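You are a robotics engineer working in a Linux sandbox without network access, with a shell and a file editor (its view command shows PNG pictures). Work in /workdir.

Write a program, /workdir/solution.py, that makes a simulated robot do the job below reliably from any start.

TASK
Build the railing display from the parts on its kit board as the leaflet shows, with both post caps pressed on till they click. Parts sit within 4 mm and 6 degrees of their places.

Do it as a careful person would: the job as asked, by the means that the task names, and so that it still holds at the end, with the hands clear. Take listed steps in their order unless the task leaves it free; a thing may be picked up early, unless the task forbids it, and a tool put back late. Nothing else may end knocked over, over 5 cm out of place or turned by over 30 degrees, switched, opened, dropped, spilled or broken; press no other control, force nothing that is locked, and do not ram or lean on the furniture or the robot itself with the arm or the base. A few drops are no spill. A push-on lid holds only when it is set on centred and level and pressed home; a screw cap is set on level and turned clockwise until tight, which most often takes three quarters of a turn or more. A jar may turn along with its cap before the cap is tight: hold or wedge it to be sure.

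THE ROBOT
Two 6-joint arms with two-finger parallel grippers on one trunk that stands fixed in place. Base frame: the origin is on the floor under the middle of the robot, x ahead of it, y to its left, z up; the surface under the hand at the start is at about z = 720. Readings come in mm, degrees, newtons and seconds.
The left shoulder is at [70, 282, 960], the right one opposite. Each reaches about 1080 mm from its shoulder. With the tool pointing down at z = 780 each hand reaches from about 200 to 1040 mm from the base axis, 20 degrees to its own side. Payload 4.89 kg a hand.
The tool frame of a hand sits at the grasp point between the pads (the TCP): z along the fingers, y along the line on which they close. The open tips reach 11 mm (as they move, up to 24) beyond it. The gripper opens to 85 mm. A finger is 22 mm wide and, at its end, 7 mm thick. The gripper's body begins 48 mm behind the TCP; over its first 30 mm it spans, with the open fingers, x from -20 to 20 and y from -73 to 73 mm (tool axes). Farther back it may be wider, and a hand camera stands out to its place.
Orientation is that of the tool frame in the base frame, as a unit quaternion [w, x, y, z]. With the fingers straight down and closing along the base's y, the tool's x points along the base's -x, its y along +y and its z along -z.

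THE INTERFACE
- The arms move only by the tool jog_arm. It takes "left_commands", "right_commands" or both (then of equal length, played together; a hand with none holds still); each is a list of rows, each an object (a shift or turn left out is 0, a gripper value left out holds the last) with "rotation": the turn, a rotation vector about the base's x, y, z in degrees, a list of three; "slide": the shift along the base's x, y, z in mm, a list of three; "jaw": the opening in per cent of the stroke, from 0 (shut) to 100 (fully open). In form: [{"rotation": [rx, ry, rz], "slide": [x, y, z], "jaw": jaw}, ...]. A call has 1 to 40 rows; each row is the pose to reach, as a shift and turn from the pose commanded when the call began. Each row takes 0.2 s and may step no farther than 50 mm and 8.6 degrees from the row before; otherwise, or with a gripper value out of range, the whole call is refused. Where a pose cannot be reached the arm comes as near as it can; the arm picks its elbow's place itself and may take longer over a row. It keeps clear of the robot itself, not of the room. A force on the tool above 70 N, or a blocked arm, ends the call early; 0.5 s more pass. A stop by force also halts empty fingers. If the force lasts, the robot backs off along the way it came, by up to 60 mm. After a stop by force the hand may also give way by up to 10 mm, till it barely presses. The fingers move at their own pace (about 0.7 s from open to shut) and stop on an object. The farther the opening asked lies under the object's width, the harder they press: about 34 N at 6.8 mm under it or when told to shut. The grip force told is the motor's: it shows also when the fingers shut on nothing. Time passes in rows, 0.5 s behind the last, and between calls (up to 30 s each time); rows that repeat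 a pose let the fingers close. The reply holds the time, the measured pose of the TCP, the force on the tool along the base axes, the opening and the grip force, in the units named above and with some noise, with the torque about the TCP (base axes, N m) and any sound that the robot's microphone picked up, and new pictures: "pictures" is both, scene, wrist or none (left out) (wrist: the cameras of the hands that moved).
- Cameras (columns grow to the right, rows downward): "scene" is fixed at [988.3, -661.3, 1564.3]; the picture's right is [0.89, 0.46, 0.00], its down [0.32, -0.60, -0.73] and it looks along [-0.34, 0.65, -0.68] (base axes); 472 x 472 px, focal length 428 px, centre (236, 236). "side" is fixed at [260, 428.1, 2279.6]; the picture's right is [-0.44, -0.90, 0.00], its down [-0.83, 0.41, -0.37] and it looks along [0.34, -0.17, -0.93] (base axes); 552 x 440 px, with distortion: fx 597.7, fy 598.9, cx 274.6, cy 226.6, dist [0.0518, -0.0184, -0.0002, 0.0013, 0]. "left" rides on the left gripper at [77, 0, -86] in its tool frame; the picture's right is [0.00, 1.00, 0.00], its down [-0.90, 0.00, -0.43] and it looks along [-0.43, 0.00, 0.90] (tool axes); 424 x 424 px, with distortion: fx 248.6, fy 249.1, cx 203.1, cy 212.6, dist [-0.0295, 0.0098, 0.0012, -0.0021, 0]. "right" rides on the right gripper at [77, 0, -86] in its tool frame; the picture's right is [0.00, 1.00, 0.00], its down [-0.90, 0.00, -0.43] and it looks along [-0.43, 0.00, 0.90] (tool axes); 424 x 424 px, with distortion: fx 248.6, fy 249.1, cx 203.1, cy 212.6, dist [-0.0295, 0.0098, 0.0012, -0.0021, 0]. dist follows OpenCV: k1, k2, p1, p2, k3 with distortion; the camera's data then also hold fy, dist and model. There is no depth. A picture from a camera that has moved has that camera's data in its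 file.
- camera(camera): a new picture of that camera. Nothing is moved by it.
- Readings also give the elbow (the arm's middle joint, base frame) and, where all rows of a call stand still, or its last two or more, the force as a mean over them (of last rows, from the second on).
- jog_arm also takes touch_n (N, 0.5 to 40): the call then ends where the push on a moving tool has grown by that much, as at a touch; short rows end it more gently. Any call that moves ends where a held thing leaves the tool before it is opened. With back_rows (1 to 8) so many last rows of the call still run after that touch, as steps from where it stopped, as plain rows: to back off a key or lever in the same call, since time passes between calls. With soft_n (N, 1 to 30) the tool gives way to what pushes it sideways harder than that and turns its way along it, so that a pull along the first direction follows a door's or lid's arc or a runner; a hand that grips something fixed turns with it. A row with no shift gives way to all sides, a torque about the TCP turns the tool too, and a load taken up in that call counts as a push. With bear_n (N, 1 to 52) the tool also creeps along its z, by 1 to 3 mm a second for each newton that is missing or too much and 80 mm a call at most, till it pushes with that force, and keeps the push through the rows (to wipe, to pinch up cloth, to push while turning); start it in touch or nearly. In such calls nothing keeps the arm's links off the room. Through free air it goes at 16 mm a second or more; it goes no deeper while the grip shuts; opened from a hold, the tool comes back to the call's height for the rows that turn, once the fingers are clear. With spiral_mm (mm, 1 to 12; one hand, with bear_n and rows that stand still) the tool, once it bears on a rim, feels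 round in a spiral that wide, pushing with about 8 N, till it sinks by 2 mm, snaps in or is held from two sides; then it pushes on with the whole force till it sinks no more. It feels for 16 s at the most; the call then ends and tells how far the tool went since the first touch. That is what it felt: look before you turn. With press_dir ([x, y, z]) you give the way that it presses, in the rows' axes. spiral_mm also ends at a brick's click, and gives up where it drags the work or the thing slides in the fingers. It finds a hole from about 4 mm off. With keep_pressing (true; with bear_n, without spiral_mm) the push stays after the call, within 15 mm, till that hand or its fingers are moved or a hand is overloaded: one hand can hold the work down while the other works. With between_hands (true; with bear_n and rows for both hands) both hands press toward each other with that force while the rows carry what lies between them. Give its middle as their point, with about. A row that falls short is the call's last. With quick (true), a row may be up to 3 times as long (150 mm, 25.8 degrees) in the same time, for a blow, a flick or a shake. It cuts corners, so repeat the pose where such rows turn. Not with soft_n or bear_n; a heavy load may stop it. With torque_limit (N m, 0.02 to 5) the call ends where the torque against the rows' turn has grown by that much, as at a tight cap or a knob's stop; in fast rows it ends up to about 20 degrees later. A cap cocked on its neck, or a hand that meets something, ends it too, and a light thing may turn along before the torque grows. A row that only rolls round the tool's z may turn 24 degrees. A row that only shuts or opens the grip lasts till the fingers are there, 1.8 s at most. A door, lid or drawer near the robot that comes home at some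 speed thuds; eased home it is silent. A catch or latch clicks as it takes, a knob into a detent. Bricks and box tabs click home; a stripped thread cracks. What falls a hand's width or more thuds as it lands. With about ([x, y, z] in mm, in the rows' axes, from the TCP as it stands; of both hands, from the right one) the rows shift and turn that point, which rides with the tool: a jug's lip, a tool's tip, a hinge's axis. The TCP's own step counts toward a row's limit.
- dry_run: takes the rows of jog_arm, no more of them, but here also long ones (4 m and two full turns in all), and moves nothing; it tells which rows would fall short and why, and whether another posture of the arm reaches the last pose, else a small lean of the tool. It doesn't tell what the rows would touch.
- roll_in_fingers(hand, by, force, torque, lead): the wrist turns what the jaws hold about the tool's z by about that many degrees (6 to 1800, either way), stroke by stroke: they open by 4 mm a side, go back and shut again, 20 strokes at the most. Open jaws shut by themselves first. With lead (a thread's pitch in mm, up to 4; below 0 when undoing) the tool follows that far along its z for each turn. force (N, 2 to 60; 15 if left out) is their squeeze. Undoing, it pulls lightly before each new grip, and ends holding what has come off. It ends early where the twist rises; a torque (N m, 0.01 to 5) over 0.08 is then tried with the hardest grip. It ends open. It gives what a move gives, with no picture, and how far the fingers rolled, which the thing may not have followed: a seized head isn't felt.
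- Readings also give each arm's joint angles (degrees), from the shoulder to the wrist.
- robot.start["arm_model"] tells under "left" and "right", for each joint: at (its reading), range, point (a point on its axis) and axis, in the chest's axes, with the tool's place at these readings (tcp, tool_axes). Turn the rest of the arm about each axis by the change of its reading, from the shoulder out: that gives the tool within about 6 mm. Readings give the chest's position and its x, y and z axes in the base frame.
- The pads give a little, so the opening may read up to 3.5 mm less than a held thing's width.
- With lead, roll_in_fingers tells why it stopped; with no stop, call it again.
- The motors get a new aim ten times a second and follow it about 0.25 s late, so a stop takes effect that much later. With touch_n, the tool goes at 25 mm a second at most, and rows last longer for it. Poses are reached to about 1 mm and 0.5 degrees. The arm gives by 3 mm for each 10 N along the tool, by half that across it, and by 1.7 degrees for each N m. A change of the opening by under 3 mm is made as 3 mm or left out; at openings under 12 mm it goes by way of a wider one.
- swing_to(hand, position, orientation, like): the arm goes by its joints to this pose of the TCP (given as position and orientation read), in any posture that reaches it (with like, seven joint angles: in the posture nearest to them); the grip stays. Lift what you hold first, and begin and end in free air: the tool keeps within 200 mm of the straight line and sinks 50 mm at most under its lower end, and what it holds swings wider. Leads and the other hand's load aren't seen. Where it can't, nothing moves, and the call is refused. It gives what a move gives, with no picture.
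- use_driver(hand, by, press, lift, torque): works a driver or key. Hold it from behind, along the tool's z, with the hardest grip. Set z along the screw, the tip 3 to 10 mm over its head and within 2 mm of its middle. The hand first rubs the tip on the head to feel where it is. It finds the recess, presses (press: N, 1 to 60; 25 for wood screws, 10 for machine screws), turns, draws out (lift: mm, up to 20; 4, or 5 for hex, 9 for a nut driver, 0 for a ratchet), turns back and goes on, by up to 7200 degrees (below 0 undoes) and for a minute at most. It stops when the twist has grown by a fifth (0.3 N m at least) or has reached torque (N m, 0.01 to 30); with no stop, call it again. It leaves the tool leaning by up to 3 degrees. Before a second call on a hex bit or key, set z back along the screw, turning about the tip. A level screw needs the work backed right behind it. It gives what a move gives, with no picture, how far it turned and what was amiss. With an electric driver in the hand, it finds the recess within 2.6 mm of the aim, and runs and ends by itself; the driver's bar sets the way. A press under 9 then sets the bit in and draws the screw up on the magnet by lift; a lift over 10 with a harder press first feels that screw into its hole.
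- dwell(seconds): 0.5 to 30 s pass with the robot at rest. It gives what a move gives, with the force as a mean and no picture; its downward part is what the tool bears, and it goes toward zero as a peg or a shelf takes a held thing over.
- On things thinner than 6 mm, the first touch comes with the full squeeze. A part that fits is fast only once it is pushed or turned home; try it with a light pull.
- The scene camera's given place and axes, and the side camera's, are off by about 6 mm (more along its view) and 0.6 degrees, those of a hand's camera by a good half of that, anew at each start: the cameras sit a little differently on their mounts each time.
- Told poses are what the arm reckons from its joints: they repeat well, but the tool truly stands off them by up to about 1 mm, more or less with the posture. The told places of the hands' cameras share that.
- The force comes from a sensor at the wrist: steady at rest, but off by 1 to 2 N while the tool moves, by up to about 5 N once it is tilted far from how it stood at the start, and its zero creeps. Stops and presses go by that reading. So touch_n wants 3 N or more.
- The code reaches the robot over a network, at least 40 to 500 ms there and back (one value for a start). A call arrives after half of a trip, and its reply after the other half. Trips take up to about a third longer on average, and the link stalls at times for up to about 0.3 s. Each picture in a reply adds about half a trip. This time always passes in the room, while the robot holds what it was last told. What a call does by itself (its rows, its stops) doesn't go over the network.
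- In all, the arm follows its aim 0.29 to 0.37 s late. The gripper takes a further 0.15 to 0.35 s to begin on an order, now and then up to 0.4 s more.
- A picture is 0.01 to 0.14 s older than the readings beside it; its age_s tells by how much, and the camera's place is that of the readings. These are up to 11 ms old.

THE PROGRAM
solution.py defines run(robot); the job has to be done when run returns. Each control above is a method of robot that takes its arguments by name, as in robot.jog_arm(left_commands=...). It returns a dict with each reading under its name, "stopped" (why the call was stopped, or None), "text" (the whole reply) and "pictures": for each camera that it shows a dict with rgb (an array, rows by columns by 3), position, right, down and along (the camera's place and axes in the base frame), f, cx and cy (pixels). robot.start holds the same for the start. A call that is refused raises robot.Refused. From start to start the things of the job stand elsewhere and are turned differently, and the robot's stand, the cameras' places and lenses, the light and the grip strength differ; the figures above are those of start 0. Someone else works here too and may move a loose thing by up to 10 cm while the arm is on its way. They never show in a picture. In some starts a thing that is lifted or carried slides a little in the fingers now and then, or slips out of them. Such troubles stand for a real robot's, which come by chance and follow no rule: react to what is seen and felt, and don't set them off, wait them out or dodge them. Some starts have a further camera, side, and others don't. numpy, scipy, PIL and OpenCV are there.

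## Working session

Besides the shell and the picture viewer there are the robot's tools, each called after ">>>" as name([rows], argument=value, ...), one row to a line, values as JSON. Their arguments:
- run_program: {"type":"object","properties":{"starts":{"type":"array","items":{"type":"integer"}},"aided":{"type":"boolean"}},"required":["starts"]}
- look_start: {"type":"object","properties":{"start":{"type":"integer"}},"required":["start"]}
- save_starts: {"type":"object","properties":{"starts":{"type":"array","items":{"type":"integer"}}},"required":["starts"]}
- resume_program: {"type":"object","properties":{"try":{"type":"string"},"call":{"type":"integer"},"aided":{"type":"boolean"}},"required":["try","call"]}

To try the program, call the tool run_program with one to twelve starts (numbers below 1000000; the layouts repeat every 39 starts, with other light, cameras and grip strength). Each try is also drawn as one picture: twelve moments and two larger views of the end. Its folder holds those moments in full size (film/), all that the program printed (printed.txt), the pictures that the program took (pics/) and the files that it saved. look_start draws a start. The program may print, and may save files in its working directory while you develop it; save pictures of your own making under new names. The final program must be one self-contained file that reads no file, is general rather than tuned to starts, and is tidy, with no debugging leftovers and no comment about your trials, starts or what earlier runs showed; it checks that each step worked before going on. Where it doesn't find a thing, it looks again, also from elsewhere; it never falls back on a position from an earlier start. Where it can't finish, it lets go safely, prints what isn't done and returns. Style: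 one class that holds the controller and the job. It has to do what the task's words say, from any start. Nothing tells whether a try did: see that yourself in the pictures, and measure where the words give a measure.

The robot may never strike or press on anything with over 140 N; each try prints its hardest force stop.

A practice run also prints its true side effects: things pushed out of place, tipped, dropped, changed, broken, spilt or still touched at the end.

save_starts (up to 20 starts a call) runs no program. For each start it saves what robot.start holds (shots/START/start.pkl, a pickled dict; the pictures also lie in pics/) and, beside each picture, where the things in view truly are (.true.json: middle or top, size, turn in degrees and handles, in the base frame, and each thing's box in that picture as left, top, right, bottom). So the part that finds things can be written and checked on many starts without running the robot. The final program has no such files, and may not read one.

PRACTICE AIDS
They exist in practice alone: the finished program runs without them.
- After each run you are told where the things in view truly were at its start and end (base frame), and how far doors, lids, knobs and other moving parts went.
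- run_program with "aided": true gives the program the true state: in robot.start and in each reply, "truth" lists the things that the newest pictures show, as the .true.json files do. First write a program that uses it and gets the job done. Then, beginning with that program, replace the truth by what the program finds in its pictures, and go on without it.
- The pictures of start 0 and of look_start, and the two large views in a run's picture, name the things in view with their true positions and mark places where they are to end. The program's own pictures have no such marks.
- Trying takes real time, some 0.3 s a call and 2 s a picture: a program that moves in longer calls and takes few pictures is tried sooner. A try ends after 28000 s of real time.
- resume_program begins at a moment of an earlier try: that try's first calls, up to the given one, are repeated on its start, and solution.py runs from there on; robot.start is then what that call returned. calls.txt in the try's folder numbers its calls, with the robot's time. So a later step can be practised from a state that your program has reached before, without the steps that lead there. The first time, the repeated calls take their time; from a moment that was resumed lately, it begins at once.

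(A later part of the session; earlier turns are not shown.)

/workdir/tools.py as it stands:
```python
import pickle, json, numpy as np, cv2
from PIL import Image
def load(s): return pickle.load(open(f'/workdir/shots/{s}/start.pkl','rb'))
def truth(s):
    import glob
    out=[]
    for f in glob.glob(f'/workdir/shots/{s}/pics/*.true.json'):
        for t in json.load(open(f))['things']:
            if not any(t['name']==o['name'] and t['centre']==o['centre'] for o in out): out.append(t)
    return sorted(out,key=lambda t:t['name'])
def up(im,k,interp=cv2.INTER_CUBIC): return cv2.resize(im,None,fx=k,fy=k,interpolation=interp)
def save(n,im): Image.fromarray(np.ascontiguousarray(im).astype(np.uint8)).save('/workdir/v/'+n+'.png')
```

View /workdir/v/scenes0.png

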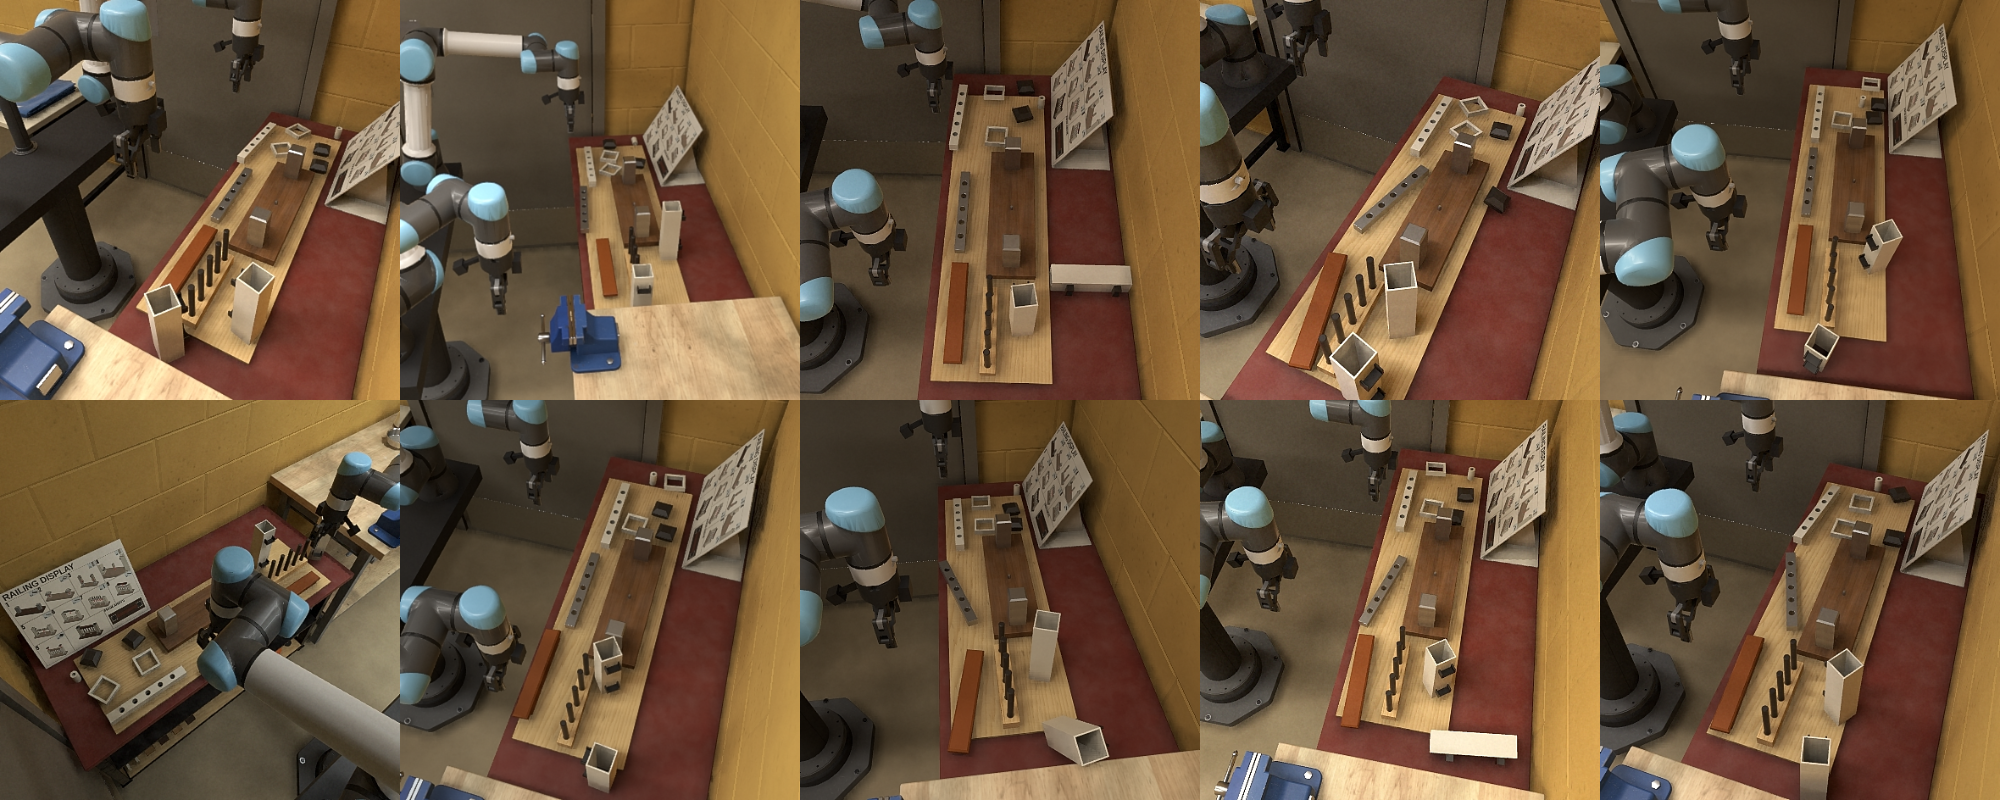

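```bash
cd /workdir && python3 -c "
from tools import *
for t in truth(1):
    if 'size' not in t: print(t)
for i in range(0,40):
    s=load(i); T=truth(i)
    print('==',i,len(T),s['left_position'],s['right_position'],s['chest axes'][0])
    for t in T:
        if 'baluster' in t['name'] and t['tilt']==0: continue
        if t.get('tilt',1)!=0: print('   ',{k:v for k,v in t.items() if k!='box'})
"

```

```text
{'name': 'vice screw bar', 'centre': [508.0, -530.0, 926.0], 'handles': [[506.0, -530.0, 926.0]], 'moves': 'turns', 'axis': [-1.0, 0.0, 0.0], 'pivot': [524.0, -530.0, 926.0], 'now': -0.0, 'shut_open': [0.0, 200.0], 'box': [306, 357, 345, 407]}
== 0 16 [608.9, 327.0, 1061.4] [594.6, -180.1, 1104.1] [1.0, -0.0004, 0.0]
== 1 16 [623.9, 306.1, 1094.8] [423.1, -560.0, 1122.6] [1.0, -0.0004, 0.0]
    {'name': 'vice screw bar', 'centre': [508.0, -530.0, 926.0], 'handles': [[506.0, -530.0, 926.0]], 'moves': 'turns', 'axis': [-1.0, 0.0, 0.0], 'pivot': [524.0, -530.0, 926.0], 'now': -0.0, 'shut_open': [0.0, 200.0]}
    {'name': 'white rail support', 'centre': [943.0, 767.0, 732.0], 'size': [24.0, 24.0, 45.0], 'yaw': 179.0, 'tilt': 90, 'foot_top_z': [715.0, 749.0]}
== 2 16 [593.7, 398.0, 1007.1] [543.4, -139.7, 1052.8] [1.0, -0.0004, 0.0]
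    {'name': 'bracketed post sleeve', 'centre': [1036.0, -44.0, 748.0], 'size': [74.0, 56.0, 220.0], 'yaw': -90.0, 'tilt': 90, 'foot_top_z': [720.0, 776.0]}
    {'name': 'white trim collar', 'centre': [744.0, 691.0, 738.0], 'size': [74.0, 74.0, 18.0], 'yaw': 89.0, 'tilt': 14, 'foot_top_z': [720.0, 756.0]}
== 3 15 [525.6, 195.3, 1102.2] [679.2, -246.7, 1056.3] [1.0, -0.0004, 0.0]
    {'name': 'black post cap', 'centre': [991.0, 293.0, 744.0], 'size': [60.0, 60.0, 34.0], 'yaw': -94.0, 'tilt': 19, 'foot_top_z': [718.0, 770.0]}
== 4 16 [509.8, 363.0, 1085.8] [554.6, -79.8, 1048.5] [1.0, -0.0004, 0.0]
    {'name': 'vice jaw', 'centre': [582.0, -480.0, 950.0], 'moves': 'slides', 'axis': [-1.0, 0.0, 0.0], 'now': -0.0, 'shut_open': [0.0, 80.0]}
    {'name': 'white trim collar', 'centre': [919.0, 807.0, 736.0], 'size': [74.0, 74.0, 18.0], 'yaw': 177.0, 'tilt': 10, 'foot_top_z': [720.0, 751.0]}
== 5 16 [551.2, 389.6, 1065.3] [660.5, -142.5, 1008.7] [1.0, -0.0004, 0.0]
    {'name': 'vice jaw', 'centre': [532.0, -530.0, 950.0], 'moves': 'slides', 'axis': [-1.0, 0.0, 0.0], 'now': -0.0, 'shut_open': [0.0, 80.0]}
== 6 16 [520.2, 298.0, 1031.0] [618.0, -232.8, 1014.5] [1.0, -0.0004, 0.0]
    {'name': 'cedar hand rail', 'centre': [620.0, -121.0, 739.0], 'size': [281.0, 48.0, 26.0], 'yaw': -90.0, 'tilt': 16, 'foot_top_z': [719.0, 758.0]}
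    {'name': 'vice jaw', 'centre': [532.0, -580.0, 950.0], 'moves': 'slides', 'axis': [-1.0, 0.0, 0.0], 'now': -0.0, 'shut_open': [0.0, 80.0]}
    {'name': 'white trim collar', 'centre': [849.0, 719.0, 735.0], 'size': [74.0, 74.0, 18.0], 'yaw': -81.0, 'tilt': 8, 'foot_top_z': [720.0, 750.0]}
== 7 16 [642.2, 294.1, 1098.9] [526.0, -191.2, 1027.3] [1.0, -0.0004, 0.0]
    {'name': 'bracketed post sleeve', 'centre': [885.0, -377.0, 828.0], 'size': [74.0, 56.0, 220.0], 'yaw': 12.0, 'tilt': 33, 'foot_top_z': [720.0, 935.0]}
== 8 16 [675.5, 253.5, 1041.3] [535.2, -163.6, 1088.1] [1.0, -0.0004, 0.0]
    {'name': 'bracketed post sleeve', 'centre': [1040.0, -342.0, 752.0], 'size': [74.0, 56.0, 220.0], 'yaw': -83.0, 'tilt': 90, 'foot_top_z': [716.0, 788.0]}
    {'name': 'white trim collar', 'centre': [791.0, 691.0, 738.0], 'size': [74.0, 74.0, 18.0], 'yaw': 7.0, 'tilt': 13, 'foot_top_z': [720.0, 757.0]}
== 9 16 [560.5, 241.5, 1062.5] [612.9, -244.6, 1089.6] [1.0, -0.0004, 0.0]
    {'name': 'vice jaw', 'centre': [532.0, -580.0, 950.0], 'moves': 'slides', 'axis': [-1.0, 0.0, 0.0], 'now': -0.0, 'shut_open': [0.0, 80.0]}
== 10 16 [502.8, 248.4, 1084.3] [527.9, -187.4, 1068.0] [1.0, 0.0, 0.0]
    {'name': 'bracketed post sleeve', 'centre': [1083.0, -266.0, 757.0], 'size': [74.0, 56.0, 220.0], 'yaw': 16.0, 'tilt': 90, 'foot_top_z': [720.0, 794.0]}
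    {'name': 'vice jaw', 'centre': [583.0, -580.0, 950.0], 'moves': 'slides', 'axis': [-1.0, 0.0, 0.0], 'now': -0.0, 'shut_open': [0.0, 80.0]}
== 11 16 [659.0, 321.0, 1074.9] [542.0, -142.6, 1108.7] [1.0, -0.0004, 0.0]
    {'name': 'white rail support', 'centre': [832.0, 713.0, 732.0], 'size': [24.0, 24.0, 45.0], 'yaw': 174.0, 'tilt': 90, 'foot_top_z': [717.0, 746.0]}
== 12 16 [585.5, 477.4, 1054.8] [427.3, -547.2, 1032.8] [1.0, -0.0004, 0.0]
    {'name': 'black post cap', 'centre': [793.0, 800.0, 744.0], 'size': [60.0, 60.0, 34.0], 'yaw': 89.0, 'tilt': 19, 'foot_top_z': [718.0, 769.0]}
    {'name': 'vice screw bar', 'centre': [508.0, -480.0, 926.0], 'handles': [[506.0, -480.0, 926.0]], 'moves': 'turns', 'axis': [-1.0, 0.0, 0.0], 'pivot': [524.0, -480.0, 926.0], 'now': -0.0, 'shut_open': [0.0, 200.0]}
== 13 16 [665.8, 359.1, 1068.4] [566.7, -226.6, 1098.5] [1.0, -0.0004, 0.0]
== 14 16 [588.6, 325.4, 1088.1] [606.5, -199.0, 1077.3] [1.0, -0.0004, 0.0]
    {'name': 'vice jaw', 'centre': [582.0, -580.0, 950.0], 'moves': 'slides', 'axis': [-1.0, 0.0, 0.0], 'now': -0.0, 'shut_open': [0.0, 80.0]}
== 15 15 [501.2, 251.4, 1094.7] [676.5, -271.2, 1036.6] [1.0, -0.0004, 0.0]
    {'name': 'white trim collar', 'centre': [830.0, 700.0, 737.0], 'size': [74.0, 74.0, 18.0], 'yaw': -85.0, 'tilt': 11, 'foot_top_z': [720.0, 753.0]}
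== 16 16 [572.8, 201.1, 1088.1] [675.1, -341.6, 1038.6] [1.0, -0.0004, 0.0]
    {'name': 'black post cap', 'centre': [763.0, 696.0, 745.0], 'size': [60.0, 60.0, 34.0], 'yaw': -150.0, 'tilt': 16, 'foot_top_z': [717.0, 773.0]}
    {'name': 'cedar hand rail', 'centre': [623.0, -169.0, 739.0], 'size': [281.0, 48.0, 26.0], 'yaw': 91.0, 'tilt': 16, 'foot_top_z': [719.0, 758.0]}
== 17 16 [617.6, 264.9, 1097.1] [531.8, -175.2, 1059.1] [1.0, -0.0004, 0.0]
== 18 16 [516.6, 218.2, 1065.8] [532.1, -176.1, 1081.8] [1.0, 0.0, 0.0]
    {'name': 'cedar hand rail', 'centre': [622.0, -212.0, 739.0], 'size': [281.0, 48.0, 26.0], 'yaw': 89.0, 'tilt': 16, 'foot_top_z': [719.0, 758.0]}
    {'name': 'vice jaw', 'centre': [533.0, -580.0, 950.0], 'moves': 'slides', 'axis': [-1.0, 0.0, 0.0], 'now': -0.0, 'shut_open': [0.0, 80.0]}
    {'name': 'white trim collar', 'centre': [743.0, 703.0, 736.0], 'size': [74.0, 74.0, 18.0], 'yaw': -1.0, 'tilt': 11, 'foot_top_z': [720.0, 752.0]}
== 19 16 [631.4, 360.5, 1011.6] [676.7, -229.8, 1021.5] [1.0, -0.0004, 0.0]
    {'name': 'bracketed post sleeve', 'centre': [1022.0, -50.0, 763.0], 'size': [74.0, 56.0, 220.0], 'yaw': 0.0, 'tilt': 93, 'foot_top_z': [720.0, 806.0]}
== 20 16 [638.0, 410.9, 1035.9] [667.0, -252.8, 1041.9] [1.0, -0.0004, 0.0]
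    {'name': 'vice jaw', 'centre': [632.0, -530.0, 950.0], 'moves': 'slides', 'axis': [-1.0, 0.0, 0.0], 'now': -0.0, 'shut_open': [0.0, 80.0]}
    {'name': 'white trim collar', 'centre': [887.0, 751.0, 737.0], 'size': [74.0, 74.0, 18.0], 'yaw': 8.0, 'tilt': 11, 'foot_top_z': [720.0, 753.0]}
== 21 16 [711.4, 355.1, 1020.1] [681.0, -356.2, 1017.3] [1.0, -0.0004, 0.0]
    {'name': 'black post cap', 'centre': [784.0, 700.0, 744.0], 'size': [60.0, 60.0, 34.0], 'yaw': -129.0, 'tilt': 14, 'foot_top_z': [717.0, 771.0]}
== 22 16 [635.4, 257.9, 1101.3] [617.1, -187.8, 1061.6] [1.0, -0.0004, 0.0]
== 23 16 [590.1, 371.8, 1042.3] [640.5, -126.7, 1031.1] [1.0, -0.0004, 0.0]
== 24 16 [589.6, 324.2, 1099.9] [626.8, -186.6, 1072.8] [1.0, -0.0004, 0.0]
    {'name': 'black post cap', 'centre': [837.0, 715.0, 738.0], 'size': [60.0, 60.0, 34.0], 'yaw': 68.0, 'tilt': 1, 'foot_top_z': [720.0, 756.0]}
    {'name': 'vice jaw', 'centre': [582.0, -580.0, 950.0], 'moves': 'slides', 'axis': [-1.0, 0.0, 0.0], 'now': -0.0, 'shut_open': [0.0, 80.0]}
== 25 16 [661.3, 372.5, 1061.0] [692.3, -279.8, 1007.2] [1.0, -0.0004, 0.0]
    {'name': 'bracketed post sleeve', 'centre': [878.0, -336.0, 829.0], 'size': [74.0, 56.0, 220.0], 'yaw': -83.0, 'tilt': 23, 'foot_top_z': [713.0, 944.0]}
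    {'name': 'vice jaw', 'centre': [532.0, -530.0, 950.0], 'moves': 'slides', 'axis': [-1.0, 0.0, 0.0], 'now': -0.0, 'shut_open': [0.0, 80.0]}
== 26 16 [653.9, 250.1, 1051.8] [652.1, -228.9, 1071.2] [1.0, -0.0004, 0.0]
    {'name': 'bracketed post sleeve', 'centre': [884.0, -387.0, 829.0], 'size': [74.0, 56.0, 220.0], 'yaw': -95.0, 'tilt': 23, 'foot_top_z': [713.0, 945.0]}
    {'name': 'white trim collar', 'centre': [772.0, 697.0, 737.0], 'size': [74.0, 74.0, 18.0], 'yaw': 161.0, 'tilt': 11, 'foot_top_z': [720.0, 755.0]}
== 27 16 [511.8, 228.4, 1061.1] [578.6, -196.1, 1066.7] [1.0, -0.0004, 0.0]
    {'name': 'vice jaw', 'centre': [582.0, -580.0, 950.0], 'moves': 'slides', 'axis': [-1.0, 0.0, 0.0], 'now': -0.0, 'shut_open': [0.0, 80.0]}
    {'name': 'white trim collar', 'centre': [843.0, 707.0, 736.0], 'size': [74.0, 74.0, 18.0], 'yaw': -103.0, 'tilt': 9, 'foot_top_z': [720.0, 752.0]}
== 28 16 [630.8, 239.6, 1078.0] [617.1, -219.0, 1110.1] [1.0, -0.0004, 0.0]
    {'name': 'white trim collar', 'centre': [785.0, 685.0, 740.0], 'size': [74.0, 74.0, 18.0], 'yaw': -8.0, 'tilt': 15, 'foot_top_z': [720.0, 759.0]}
== 29 16 [658.8, 380.8, 1098.1] [526.3, -193.5, 1086.4] [1.0, 0.0, 0.0]
    {'name': 'vice jaw', 'centre': [533.0, -580.0, 950.0], 'moves': 'slides', 'axis': [-1.0, 0.0, 0.0], 'now': -0.0, 'shut_open': [0.0, 80.0]}
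== 30 16 [603.7, 444.7, 1094.5] [546.3, -125.9, 1043.4] [1.0, -0.0004, 0.0]
== 31 16 [566.9, 273.8, 1103.8] [651.6, -237.6, 1041.2] [1.0, -0.0004, 0.0]
    {'name': 'black post cap', 'centre': [881.0, 715.0, 738.0], 'size': [60.0, 60.0, 34.0], 'yaw': -13.0, 'tilt': 1, 'foot_top_z': [720.0, 756.0]}
    {'name': 'bracketed post sleeve', 'centre': [888.0, -385.0, 828.0], 'size': [74.0, 56.0, 220.0], 'yaw': -90.0, 'tilt': 25, 'foot_top_z': [712.0, 943.0]}
    {'name': 'vice jaw', 'centre': [532.0, -580.0, 950.0], 'moves': 'slides', 'axis': [-1.0, 0.0, 0.0], 'now': -0.0, 'shut_open': [0.0, 80.0]}
    {'name': 'white rail support', 'centre': [719.0, 707.0, 732.0], 'size': [24.0, 24.0, 45.0], 'yaw': 176.0, 'tilt': 90, 'foot_top_z': [715.0, 749.0]}
== 32 16 [627.1, 275.2, 1105.9] [628.7, -209.6, 1039.8] [1.0, -0.0004, 0.0]
    {'name': 'bracketed post sleeve', 'centre': [842.0, -375.0, 825.0], 'size': [74.0, 56.0, 220.0], 'yaw': 0.0, 'tilt': 36, 'foot_top_z': [720.0, 930.0]}
    {'name': 'vice jaw', 'centre': [532.0, -580.0, 950.0], 'moves': 'slides', 'axis': [-1.0, 0.0, 0.0], 'now': -0.0, 'shut_open': [0.0, 80.0]}
    {'name': 'white trim collar', 'centre': [777.0, 699.0, 737.0], 'size': [74.0, 74.0, 18.0], 'yaw': 138.0, 'tilt': 9, 'foot_top_z': [720.0, 755.0]}
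== 33 16 [518.7, 319.9, 1015.0] [653.9, -172.6, 1060.1] [1.0, -0.0004, 0.0]
    {'name': 'vice jaw', 'centre': [532.0, -480.0, 950.0], 'moves': 'slides', 'axis': [-1.0, 0.0, 0.0], 'now': -0.0, 'shut_open': [0.0, 80.0]}
== 34 16 [502.2, 250.1, 1047.2] [630.0, -222.3, 1062.7] [1.0, -0.0004, 0.0]
    {'name': 'black post cap', 'centre': [738.0, 747.0, 744.0], 'size': [60.0, 60.0, 34.0], 'yaw': -82.0, 'tilt': 19, 'foot_top_z': [717.0, 772.0]}
    {'name': 'vice jaw', 'centre': [532.0, -530.0, 950.0], 'moves': 'slides', 'axis': [-1.0, 0.0, 0.0], 'now': -0.0, 'shut_open': [0.0, 80.0]}
== 35 16 [575.6, 294.8, 1052.8] [598.1, -291.1, 1015.5] [1.0, 0.0, 0.0]
    {'name': 'vice jaw', 'centre': [533.0, -580.0, 950.0], 'moves': 'slides', 'axis': [-1.0, 0.0, 0.0], 'now': -0.0, 'shut_open': [0.0, 80.0]}
== 36 16 [577.2, 218.6, 1016.7] [525.7, -195.4, 1090.4] [1.0, 0.0, 0.0]
== 37 16 [523.3, 199.6, 1107.9] [561.1, -230.3, 1038.3] [1.0, -0.0004, 0.0]
    {'name': 'bracketed post sleeve', 'centre': [855.0, -368.0, 831.0], 'size': [74.0, 56.0, 220.0], 'yaw': 86.0, 'tilt': 35, 'foot_top_z': [720.0, 942.0]}
    {'name': 'bracketed post sleeve', 'centre': [753.0, -385.0, 828.0], 'size': [74.0, 56.0, 220.0], 'yaw': 180.0, 'tilt': 32, 'foot_top_z': [720.0, 936.0]}
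    {'name': 'cedar hand rail', 'centre': [618.0, -142.0, 739.0], 'size': [281.0, 48.0, 26.0], 'yaw': -87.0, 'tilt': 16, 'foot_top_z': [719.0, 758.0]}
    {'name': 'vice jaw', 'centre': [532.0, -580.0, 950.0], 'moves': 'slides', 'axis': [-1.0, 0.0, 0.0], 'now': -0.0, 'shut_open': [0.0, 80.0]}
== 38 16 [502.4, 248.7, 1052.5] [586.5, -240.2, 1042.4] [1.0, -0.0004, 0.0]
    {'name': 'black post cap', 'centre': [767.0, 694.0, 745.0], 'size': [60.0, 60.0, 34.0], 'yaw': 4.0, 'tilt': 22, 'foot_top_z': [717.0, 773.0]}
    {'name': 'bracketed post sleeve', 'centre': [1035.0, -239.0, 748.0], 'size': [74.0, 56.0, 220.0], 'yaw': 92.0, 'tilt': 90, 'foot_top_z': [720.0, 776.0]}
== 39 16 [609.6, 357.6, 1092.5] [543.3, -259.6, 1073.8] [1.0, -0.0004, 0.0]
    {'name': 'vice jaw', 'centre': [532.0, -580.0, 950.0], 'moves': 'slides', 'axis': [-1.0, 0.0, 0.0], 'now': -0.0, 'shut_open': [0.0, 80.0]}
```

View /workdir/v/scenes10.png

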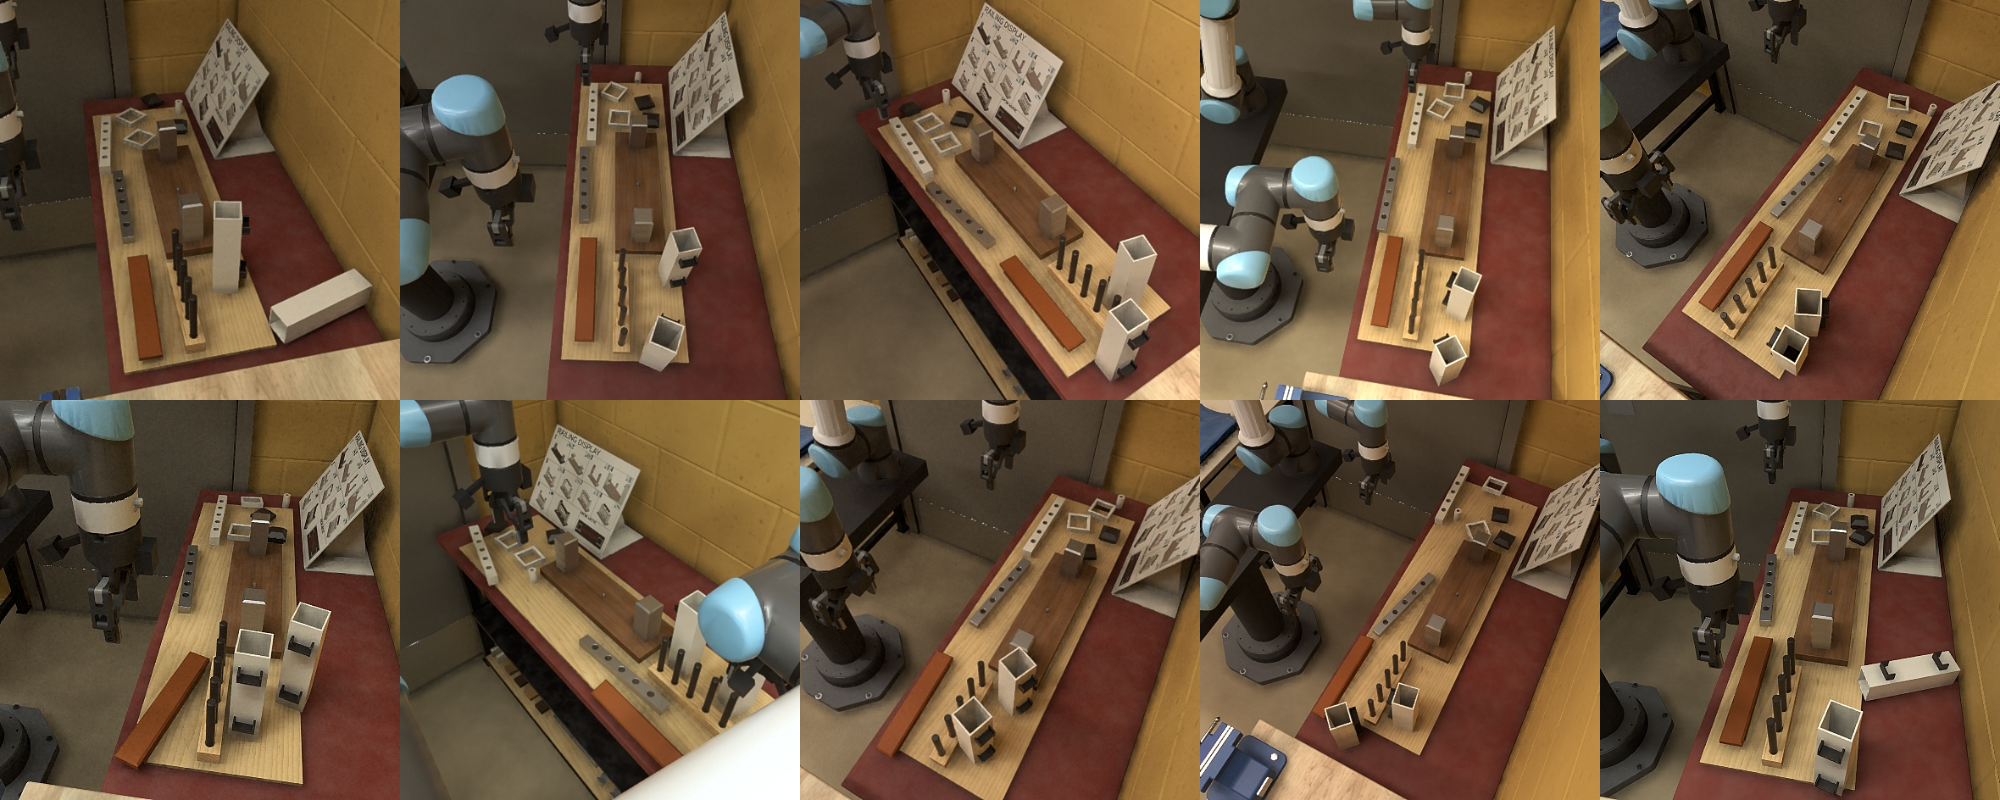

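View /workdir/v/scenes20.png

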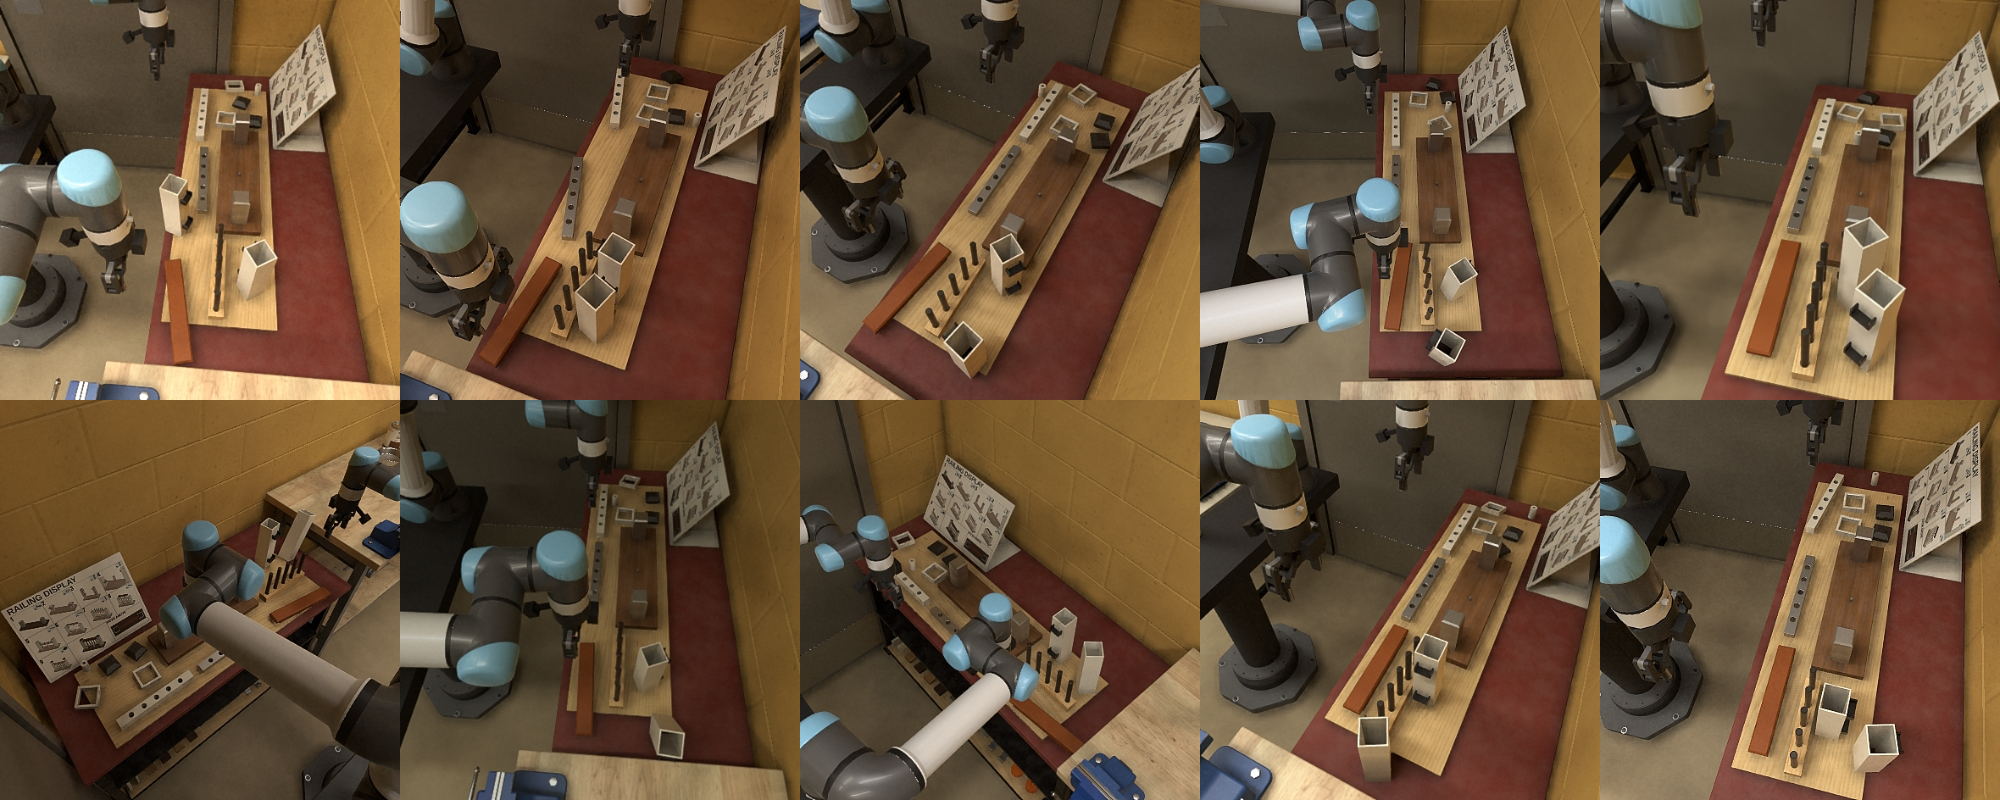

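View /workdir/v/scenes30.png

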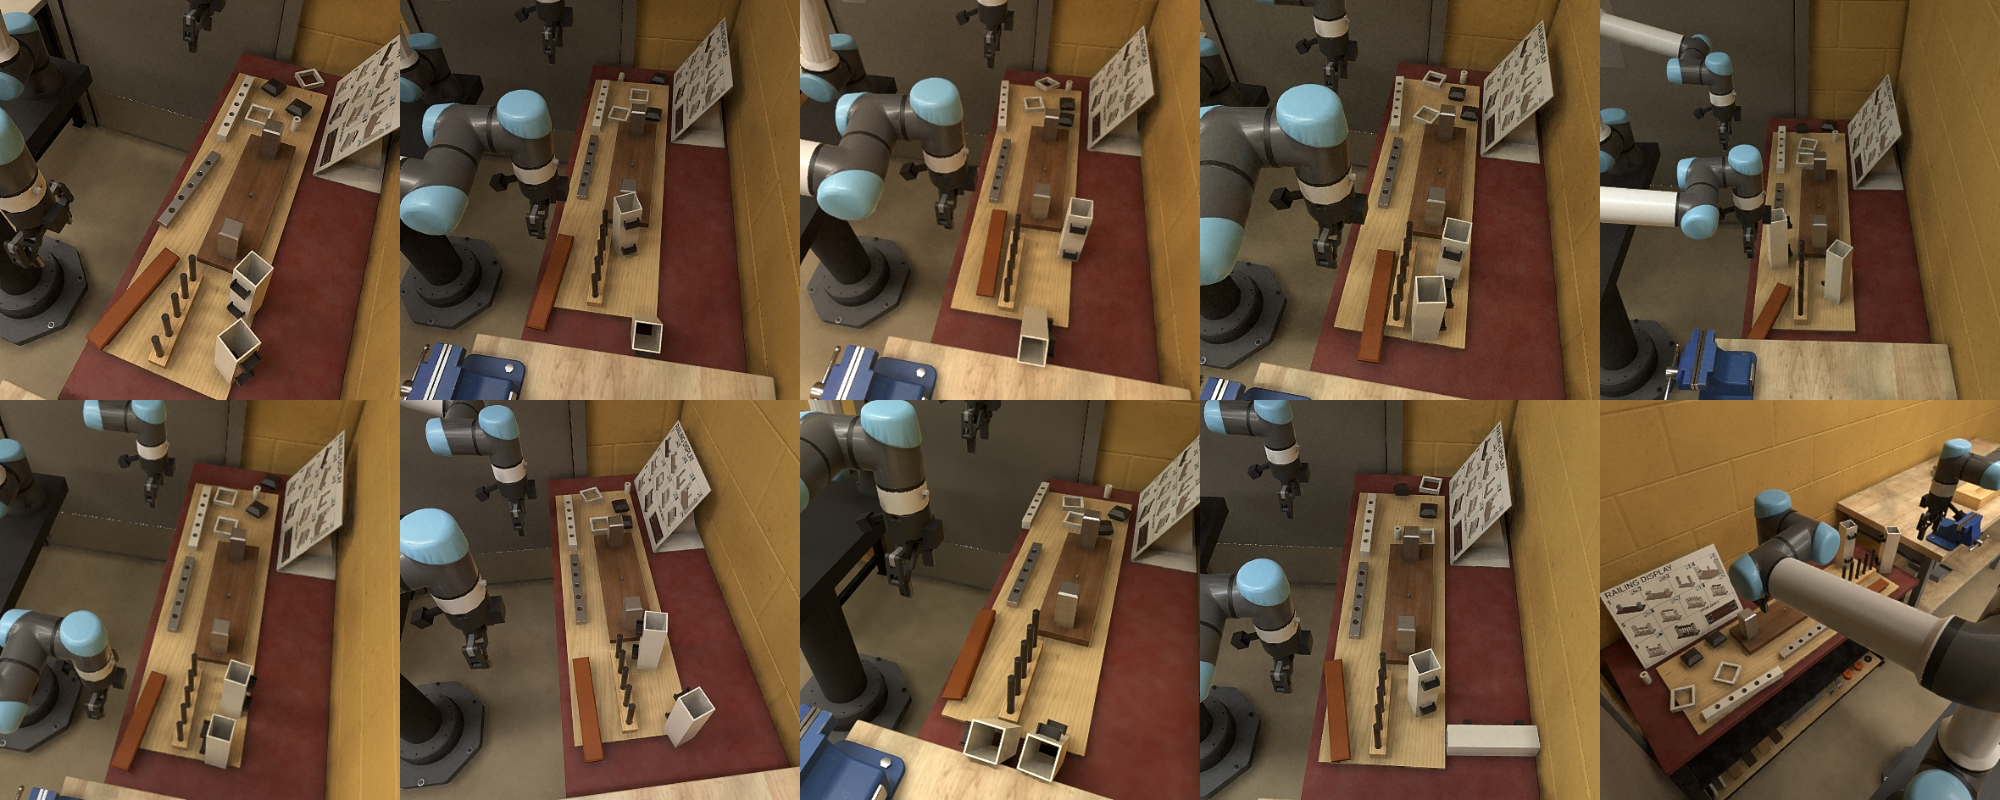

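```bash
cd /workdir && python3 -c "
from tools import *
ab={'black post cap':'cap','bracketed post sleeve':'slv','cedar hand rail':'hand','railing display base':'base','silver guide rail':'guide','white bottom rail':'bot','white rail support':'sup','white trim collar':'col'}
for i in range(0,39):
    s=load(i); T=truth(i)
    o='%d %s '%(i,'S' if 'side' in s['pictures'] else '-')
    b=[t for t in T if 'baluster' in t['name']]
    o+='bal(%d,%d..%d) '%(b[0]['centre'][0],min(t['centre'][1] for t in b),max(t['centre'][1] for t in b))
    for t in T:
        if t['name'] in ab: o+='%s(%d,%d,%d%s) '%(ab[t['name']],t['centre'][0],t['centre'][1],t['yaw'],'' if t['tilt']==0 else ' T%d'%t['tilt'])
    print(o)
print({(t['name'],tuple(t.get('size',()))) for i in range(39) for t in truth(i)})
"
cat > solution.py <<'EOF'
import numpy as np, pickle
from scipy.spatial.transform import Rotation as R
def quat(Rm):
    q=R.from_matrix(Rm).as_quat(); return [q[3],q[0],q[1],q[2]]
def run(robot):
    st=robot.start
    shots=[]
    D=np.diag([-1.,1,-1])
    def go(hand,p,Rm):
        nonlocal st
        p0=np.array(st[hand+'_position']); q=st[hand+'_orientation']; R0=R.from_quat([q[1],q[2],q[3],q[0]])
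        rv=(R.from_matrix(Rm)*R0.inv()).as_rotvec(degrees=True); d=np.array(p)-p0
        n=int(max(np.linalg.norm(d)/40,np.linalg.norm(rv)/8))+1
        rows=[dict(slide=list(d*(i+1)/n),rotation=list(rv*(i+1)/n)) for i in range(n)]
        st=robot.jog_arm(**{hand+'_commands':rows},pictures='wrist')
        print(st['text'])
        shots.append(st['pictures'][hand])
    Ry=lambda a:R.from_euler('y',a,degrees=True).as_matrix()
    Rz=lambda a:R.from_euler('z',a,degrees=True).as_matrix()
    go('left',[850,500,1000],Ry(-30)@D)
    go('left',[930,440,960],Ry(-20)@D)
    go('left',[930,580,960],Ry(-20)@D)
    go('left',[930,440,900],Ry(-20)@D)
    go('left',[930,580,900],Ry(-20)@D)
    go('left',[800,580,900],D)
    go('left',[800,580,830],D)
    go('left',[700,500,830],D)
    go('left',[700,350,930],D)
    go('left',[780,330,930],D)
    go('left',[780,183,900],D)
    go('left',[650,183,850],D)
    go('left',[600,330,1050],D)
    go('right',[750,-140,1000],D)
    go('right',[650,-140,900],D)
    go('right',[650,-140,1030],D)
    go('right',[850,-240,1030],D)
    go('right',[760,-240,980],Ry(-20)@D)
    pickle.dump(shots,open('shots.pkl','wb'))
EOF
```

```text
0 S bal(758,-281..-93) cap(884,460,-85) cap(868,568,-85) slv(879,-242,166) slv(748,-362,52) hand(668,-137,-90) base(813,183,-90) guide(663,183,-90) bot(628,504,-96) sup(897,724,157) col(731,506,125) col(747,663,-27) 
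1 S bal(808,-231..-43) cap(928,556,-18) cap(819,731,88) slv(800,-329,-91) slv(954,-35,-3) hand(718,-87,-90) guide(666,255,87) bot(713,553,-90) sup(943,767,179 T90) col(801,520,-36) col(810,631,-109) 
2 S bal(758,-281..-93) cap(857,725,7) cap(846,582,-72) slv(842,-160,98) slv(1036,-44,-90 T90) hand(668,-137,-90) base(813,183,-90) guide(663,183,-90) bot(624,566,-93) sup(912,632,-112) col(758,483,-94) col(744,691,89 T14) 
3 S bal(808,-281..-93) cap(991,293,-94 T19) cap(918,568,-85) slv(896,-134,123) slv(903,-308,-14) hand(721,-182,104) guide(728,181,75) bot(713,503,-90) sup(947,695,79) col(819,522,-118) col(799,654,-137) 
4 S bal(808,-181..7) cap(931,604,-174) cap(949,680,179) slv(926,1,-153) slv(787,-283,-116) hand(718,-37,-90) guide(713,283,-90) bot(713,603,-90) sup(883,680,174) col(808,583,-94) col(919,807,177 T10) 
5 S bal(758,-231..-43) cap(859,524,17) cap(884,678,42) slv(755,-322,135) slv(852,-79,175) hand(668,-87,-90) guide(648,269,106) bot(656,589,89) sup(854,751,124) col(758,533,-94) col(757,696,26) 
6 S bal(758,-281..-93) cap(868,473,-95) cap(834,568,175) slv(824,-102,-54) slv(867,-351,175) hand(620,-121,-90 T16) guide(663,183,-90) bot(684,505,-90) sup(770,711,-39) col(758,483,-94) col(849,719,-81 T8) 
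7 S bal(758,-281..-93) cap(868,473,-95) cap(868,568,-85) slv(859,-146,72) slv(885,-377,12 T33) hand(658,-216,-102) base(813,183,-90) guide(644,160,-72) bot(663,503,-90) sup(909,703,-23) col(758,483,-94) col(756,633,-3) 
8 S bal(808,-281..-93) cap(892,456,176) cap(918,568,-85) slv(926,-190,-54) slv(1040,-342,-83 T90) hand(703,-207,-87) base(863,183,-90) guide(710,107,-105) bot(713,503,-90) sup(927,674,100) col(808,483,-94) col(791,691,7 T13) 
9 S bal(758,-281..-93) cap(896,465,91) cap(868,677,-148) slv(897,-356,103) slv(893,-156,146) hand(637,-169,94) guide(660,165,110) bot(635,498,81) sup(787,713,-116) col(738,460,-180) col(758,598,-86) 
10 S bal(808,-281..-93) cap(873,736,17) cap(925,529,-10) slv(919,-139,-14) slv(1083,-266,16 T90) hand(722,-166,-92) guide(713,183,-90) bot(693,481,-95) sup(948,637,151) col(799,492,-45) col(787,628,-51) 
11 S bal(758,-281..-93) cap(868,473,-95) cap(850,562,17) slv(897,-107,-76) slv(840,-295,69) hand(668,-137,-90) base(813,183,-90) guide(646,200,92) bot(663,503,-90) sup(832,713,174 T90) col(758,483,-94) col(741,622,60) 
12 S bal(808,-181..7) cap(907,653,40) cap(793,800,89 T19) slv(765,-256,-92) slv(885,-135,77) hand(718,-37,-90) guide(696,310,97) bot(706,625,-94) sup(920,779,78) col(808,583,-94) col(808,698,-86) 
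13 S bal(758,-281..-93) cap(868,473,-95) cap(885,596,64) slv(872,-187,163) slv(854,-357,124) hand(668,-137,-90) base(813,183,-90) guide(619,161,-90) bot(663,503,-90) sup(829,729,-151) col(742,553,-22) col(783,652,-91) 
14 S bal(808,-281..-93) cap(926,460,-167) cap(918,568,-85) slv(971,-169,28) slv(966,-264,-177) hand(718,-137,-90) guide(734,184,82) bot(713,503,-90) sup(960,699,-163) col(813,499,-78) col(843,670,110) 
15 S bal(808,-281..-93) cap(918,473,-95) cap(873,587,140) slv(956,-143,-109) slv(866,-223,-94) hand(714,-200,-109) guide(686,226,-85) bot(731,548,-89) sup(949,717,-52) col(808,483,-94) col(830,700,-85 T11) 
16 S bal(758,-281..-93) cap(763,696,-150 T16) cap(884,517,-118) slv(832,-97,88) slv(841,-248,73) hand(623,-169,91 T16) base(813,183,-90) guide(690,-31,-86) bot(652,588,-106) sup(712,391,88) col(758,483,-94) col(758,598,-86) 
17 S bal(758,-281..-93) cap(827,460,-64) cap(868,568,-85) slv(853,-91,-25) slv(825,-231,-21) hand(633,-202,-88) base(813,183,-90) guide(661,196,83) bot(663,503,-90) sup(847,743,-108) col(757,575,-162) col(804,674,176) 
18 S bal(758,-281..-93) cap(868,473,-95) cap(815,572,14) slv(836,-249,-171) slv(725,-358,46) hand(622,-212,89 T16) guide(672,88,77) bot(621,584,-87) sup(678,497,-71) col(771,471,-139) col(743,703,-1 T11) 
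19 S bal(758,-281..-93) cap(881,483,-117) cap(868,568,-85) slv(1022,-50,0 T93) slv(876,-308,-104) hand(668,-137,-90) base(813,183,-90) guide(636,196,99) bot(663,503,-90) sup(827,714,54) col(756,465,-82) col(746,626,-114) 
20 S bal(858,-231..-43) cap(968,523,-95) cap(918,631,-21) slv(732,25,-22) slv(946,-150,120) hand(755,-232,-78) guide(790,225,-87) bot(763,553,-90) sup(985,713,-87) col(858,533,-94) col(887,751,8 T11) 
21 S bal(758,-281..-93) cap(784,700,-129 T14) cap(845,498,97) slv(831,-145,166) slv(833,-242,67) hand(652,-268,81) base(813,183,-90) guide(641,82,-75) bot(633,523,103) sup(913,497,177) col(758,483,-94) col(758,598,-86) 
22 S bal(758,-281..-93) cap(887,482,-62) cap(868,568,-85) slv(860,-98,-31) slv(865,-306,168) hand(636,-229,81) base(813,183,-90) guide(663,183,-90) bot(663,503,-90) sup(619,591,-171) col(758,483,-94) col(750,655,-104) 
23 S bal(758,-231..-43) cap(886,680,7) cap(834,773,-23) slv(788,-319,148) slv(850,-142,30) hand(673,-126,-99) base(813,233,-90) guide(663,233,-90) bot(663,553,-90) sup(883,618,-107) col(844,531,116) col(762,675,81) 
24 S bal(808,-281..-93) cap(905,477,-15) cap(837,715,68 T1) slv(877,-106,131) slv(910,-232,-123) hand(718,-137,-90) guide(713,183,-90) bot(713,503,-90) sup(828,441,-68) col(924,579,96) col(788,601,-14) 
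25 S bal(758,-231..-43) cap(861,516,-72) cap(868,618,-85) slv(903,-178,-169) slv(878,-336,-83 T23) hand(639,-118,-98) guide(663,233,-90) bot(663,553,-90) sup(912,686,53) col(758,533,-94) col(811,729,-34) 
26 S bal(758,-281..-93) cap(868,473,-95) cap(872,592,2) slv(884,-387,-95 T23) slv(851,-212,22) hand(664,-246,93) base(813,183,-90) guide(663,183,-90) bot(663,503,-90) sup(713,556,90) col(758,483,-94) col(772,697,161 T11) 
27 S bal(808,-281..-93) cap(918,473,-95) cap(918,568,-85) slv(919,-127,180) slv(911,-267,48) hand(707,-289,-84) guide(713,183,-90) bot(713,503,-90) sup(783,552,-80) col(829,470,-174) col(843,707,-103 T9) 
28 S bal(808,-281..-93) cap(871,459,52) cap(894,560,-94) slv(865,-158,-90) slv(835,-354,118) hand(718,-137,-90) base(863,183,-90) guide(713,183,-90) bot(713,503,-90) sup(927,725,105) col(788,562,91) col(785,685,-8 T15) 
29 S bal(758,-281..-93) cap(868,473,-95) cap(868,568,-85) slv(827,-172,-1) slv(927,-226,14) hand(668,-137,-90) guide(663,183,-90) bot(662,570,-101) sup(813,732,-6) col(758,483,-94) col(758,598,-86) 
30 S bal(758,-181..7) cap(748,737,69) cap(849,671,71) slv(891,-12,-111) slv(919,-147,-32) hand(645,-80,-105) base(813,283,-90) guide(646,262,80) bot(663,603,-90) sup(858,594,101) col(740,600,179) col(846,840,129) 
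31 S bal(758,-281..-93) cap(868,473,-95) cap(881,715,-13 T1) slv(888,-385,-90 T25) slv(821,-120,-65) hand(633,-246,85) guide(663,183,-90) bot(663,503,-90) sup(719,707,176 T90) col(739,460,81) col(806,582,179) 
32 S bal(758,-281..-93) cap(868,473,-95) cap(868,568,-85) slv(911,-106,-91) slv(842,-375,0 T36) hand(695,-136,-88) guide(663,183,-90) bot(618,520,96) sup(867,674,103) col(736,551,16) col(777,699,138 T9) 
33 S bal(758,-181..7) cap(891,597,176) cap(839,700,176) slv(864,-53,-96) slv(833,-186,11) hand(707,-145,-88) guide(663,283,-90) bot(629,610,96) sup(856,815,142) col(743,564,-112) col(745,782,75) 
34 S bal(758,-231..-43) cap(854,780,168) cap(738,747,-82 T19) slv(861,-134,146) slv(686,-5,16) hand(655,-248,70) guide(663,233,-90) bot(656,597,-88) sup(879,678,-17) col(758,533,-94) col(765,630,167) 
35 S bal(758,-281..-93) cap(887,742,-17) cap(854,581,-117) slv(888,-156,-8) slv(852,-297,175) hand(639,-244,-98) guide(663,183,-90) bot(663,503,-90) sup(842,655,156) col(758,483,-94) col(735,623,-95) 
36 S bal(808,-281..-93) cap(918,473,-95) cap(918,568,-85) slv(883,-103,166) slv(931,-308,110) hand(705,-222,92) guide(713,183,-90) bot(713,503,-90) sup(962,664,-84) col(826,475,91) col(810,652,-164) 
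37 S bal(758,-281..-93) cap(845,481,16) cap(886,584,164) slv(855,-368,86 T35) slv(753,-385,180 T32) hand(618,-142,-87 T16) guide(663,183,-90) bot(595,573,90) sup(828,733,-48) col(752,505,-95) col(720,610,12) 
38 S bal(758,-281..-93) cap(767,694,4 T22) cap(866,583,-93) slv(865,-162,-66) slv(1035,-239,92 T90) hand(643,-180,101) guide(663,183,-90) bot(663,503,-90) sup(764,457,95) col(850,455,92) col(872,742,-100) 
{('bracketed post sleeve', (74.0, 56.0, 220.0)), ('silver guide rail', (281.0, 30.0, 22.0)), ('white bottom rail', (281.0, 30.0, 30.0)), ('white rail support', (24.0, 24.0, 45.0)), ('black post cap', (60.0, 60.0, 34.0)), ('white trim collar', (74.0, 74.0, 18.0)), ('railing kit board', (1000.0, 310.0, 41.0)), ('vice jaw', ()), ('black baluster', (16.0, 16.0, 146.0)), ('vice screw bar', ()), ('railing display base', (440.0, 140.0, 138.0)), ('cedar hand rail', (281.0, 48.0, 26.0))}
```

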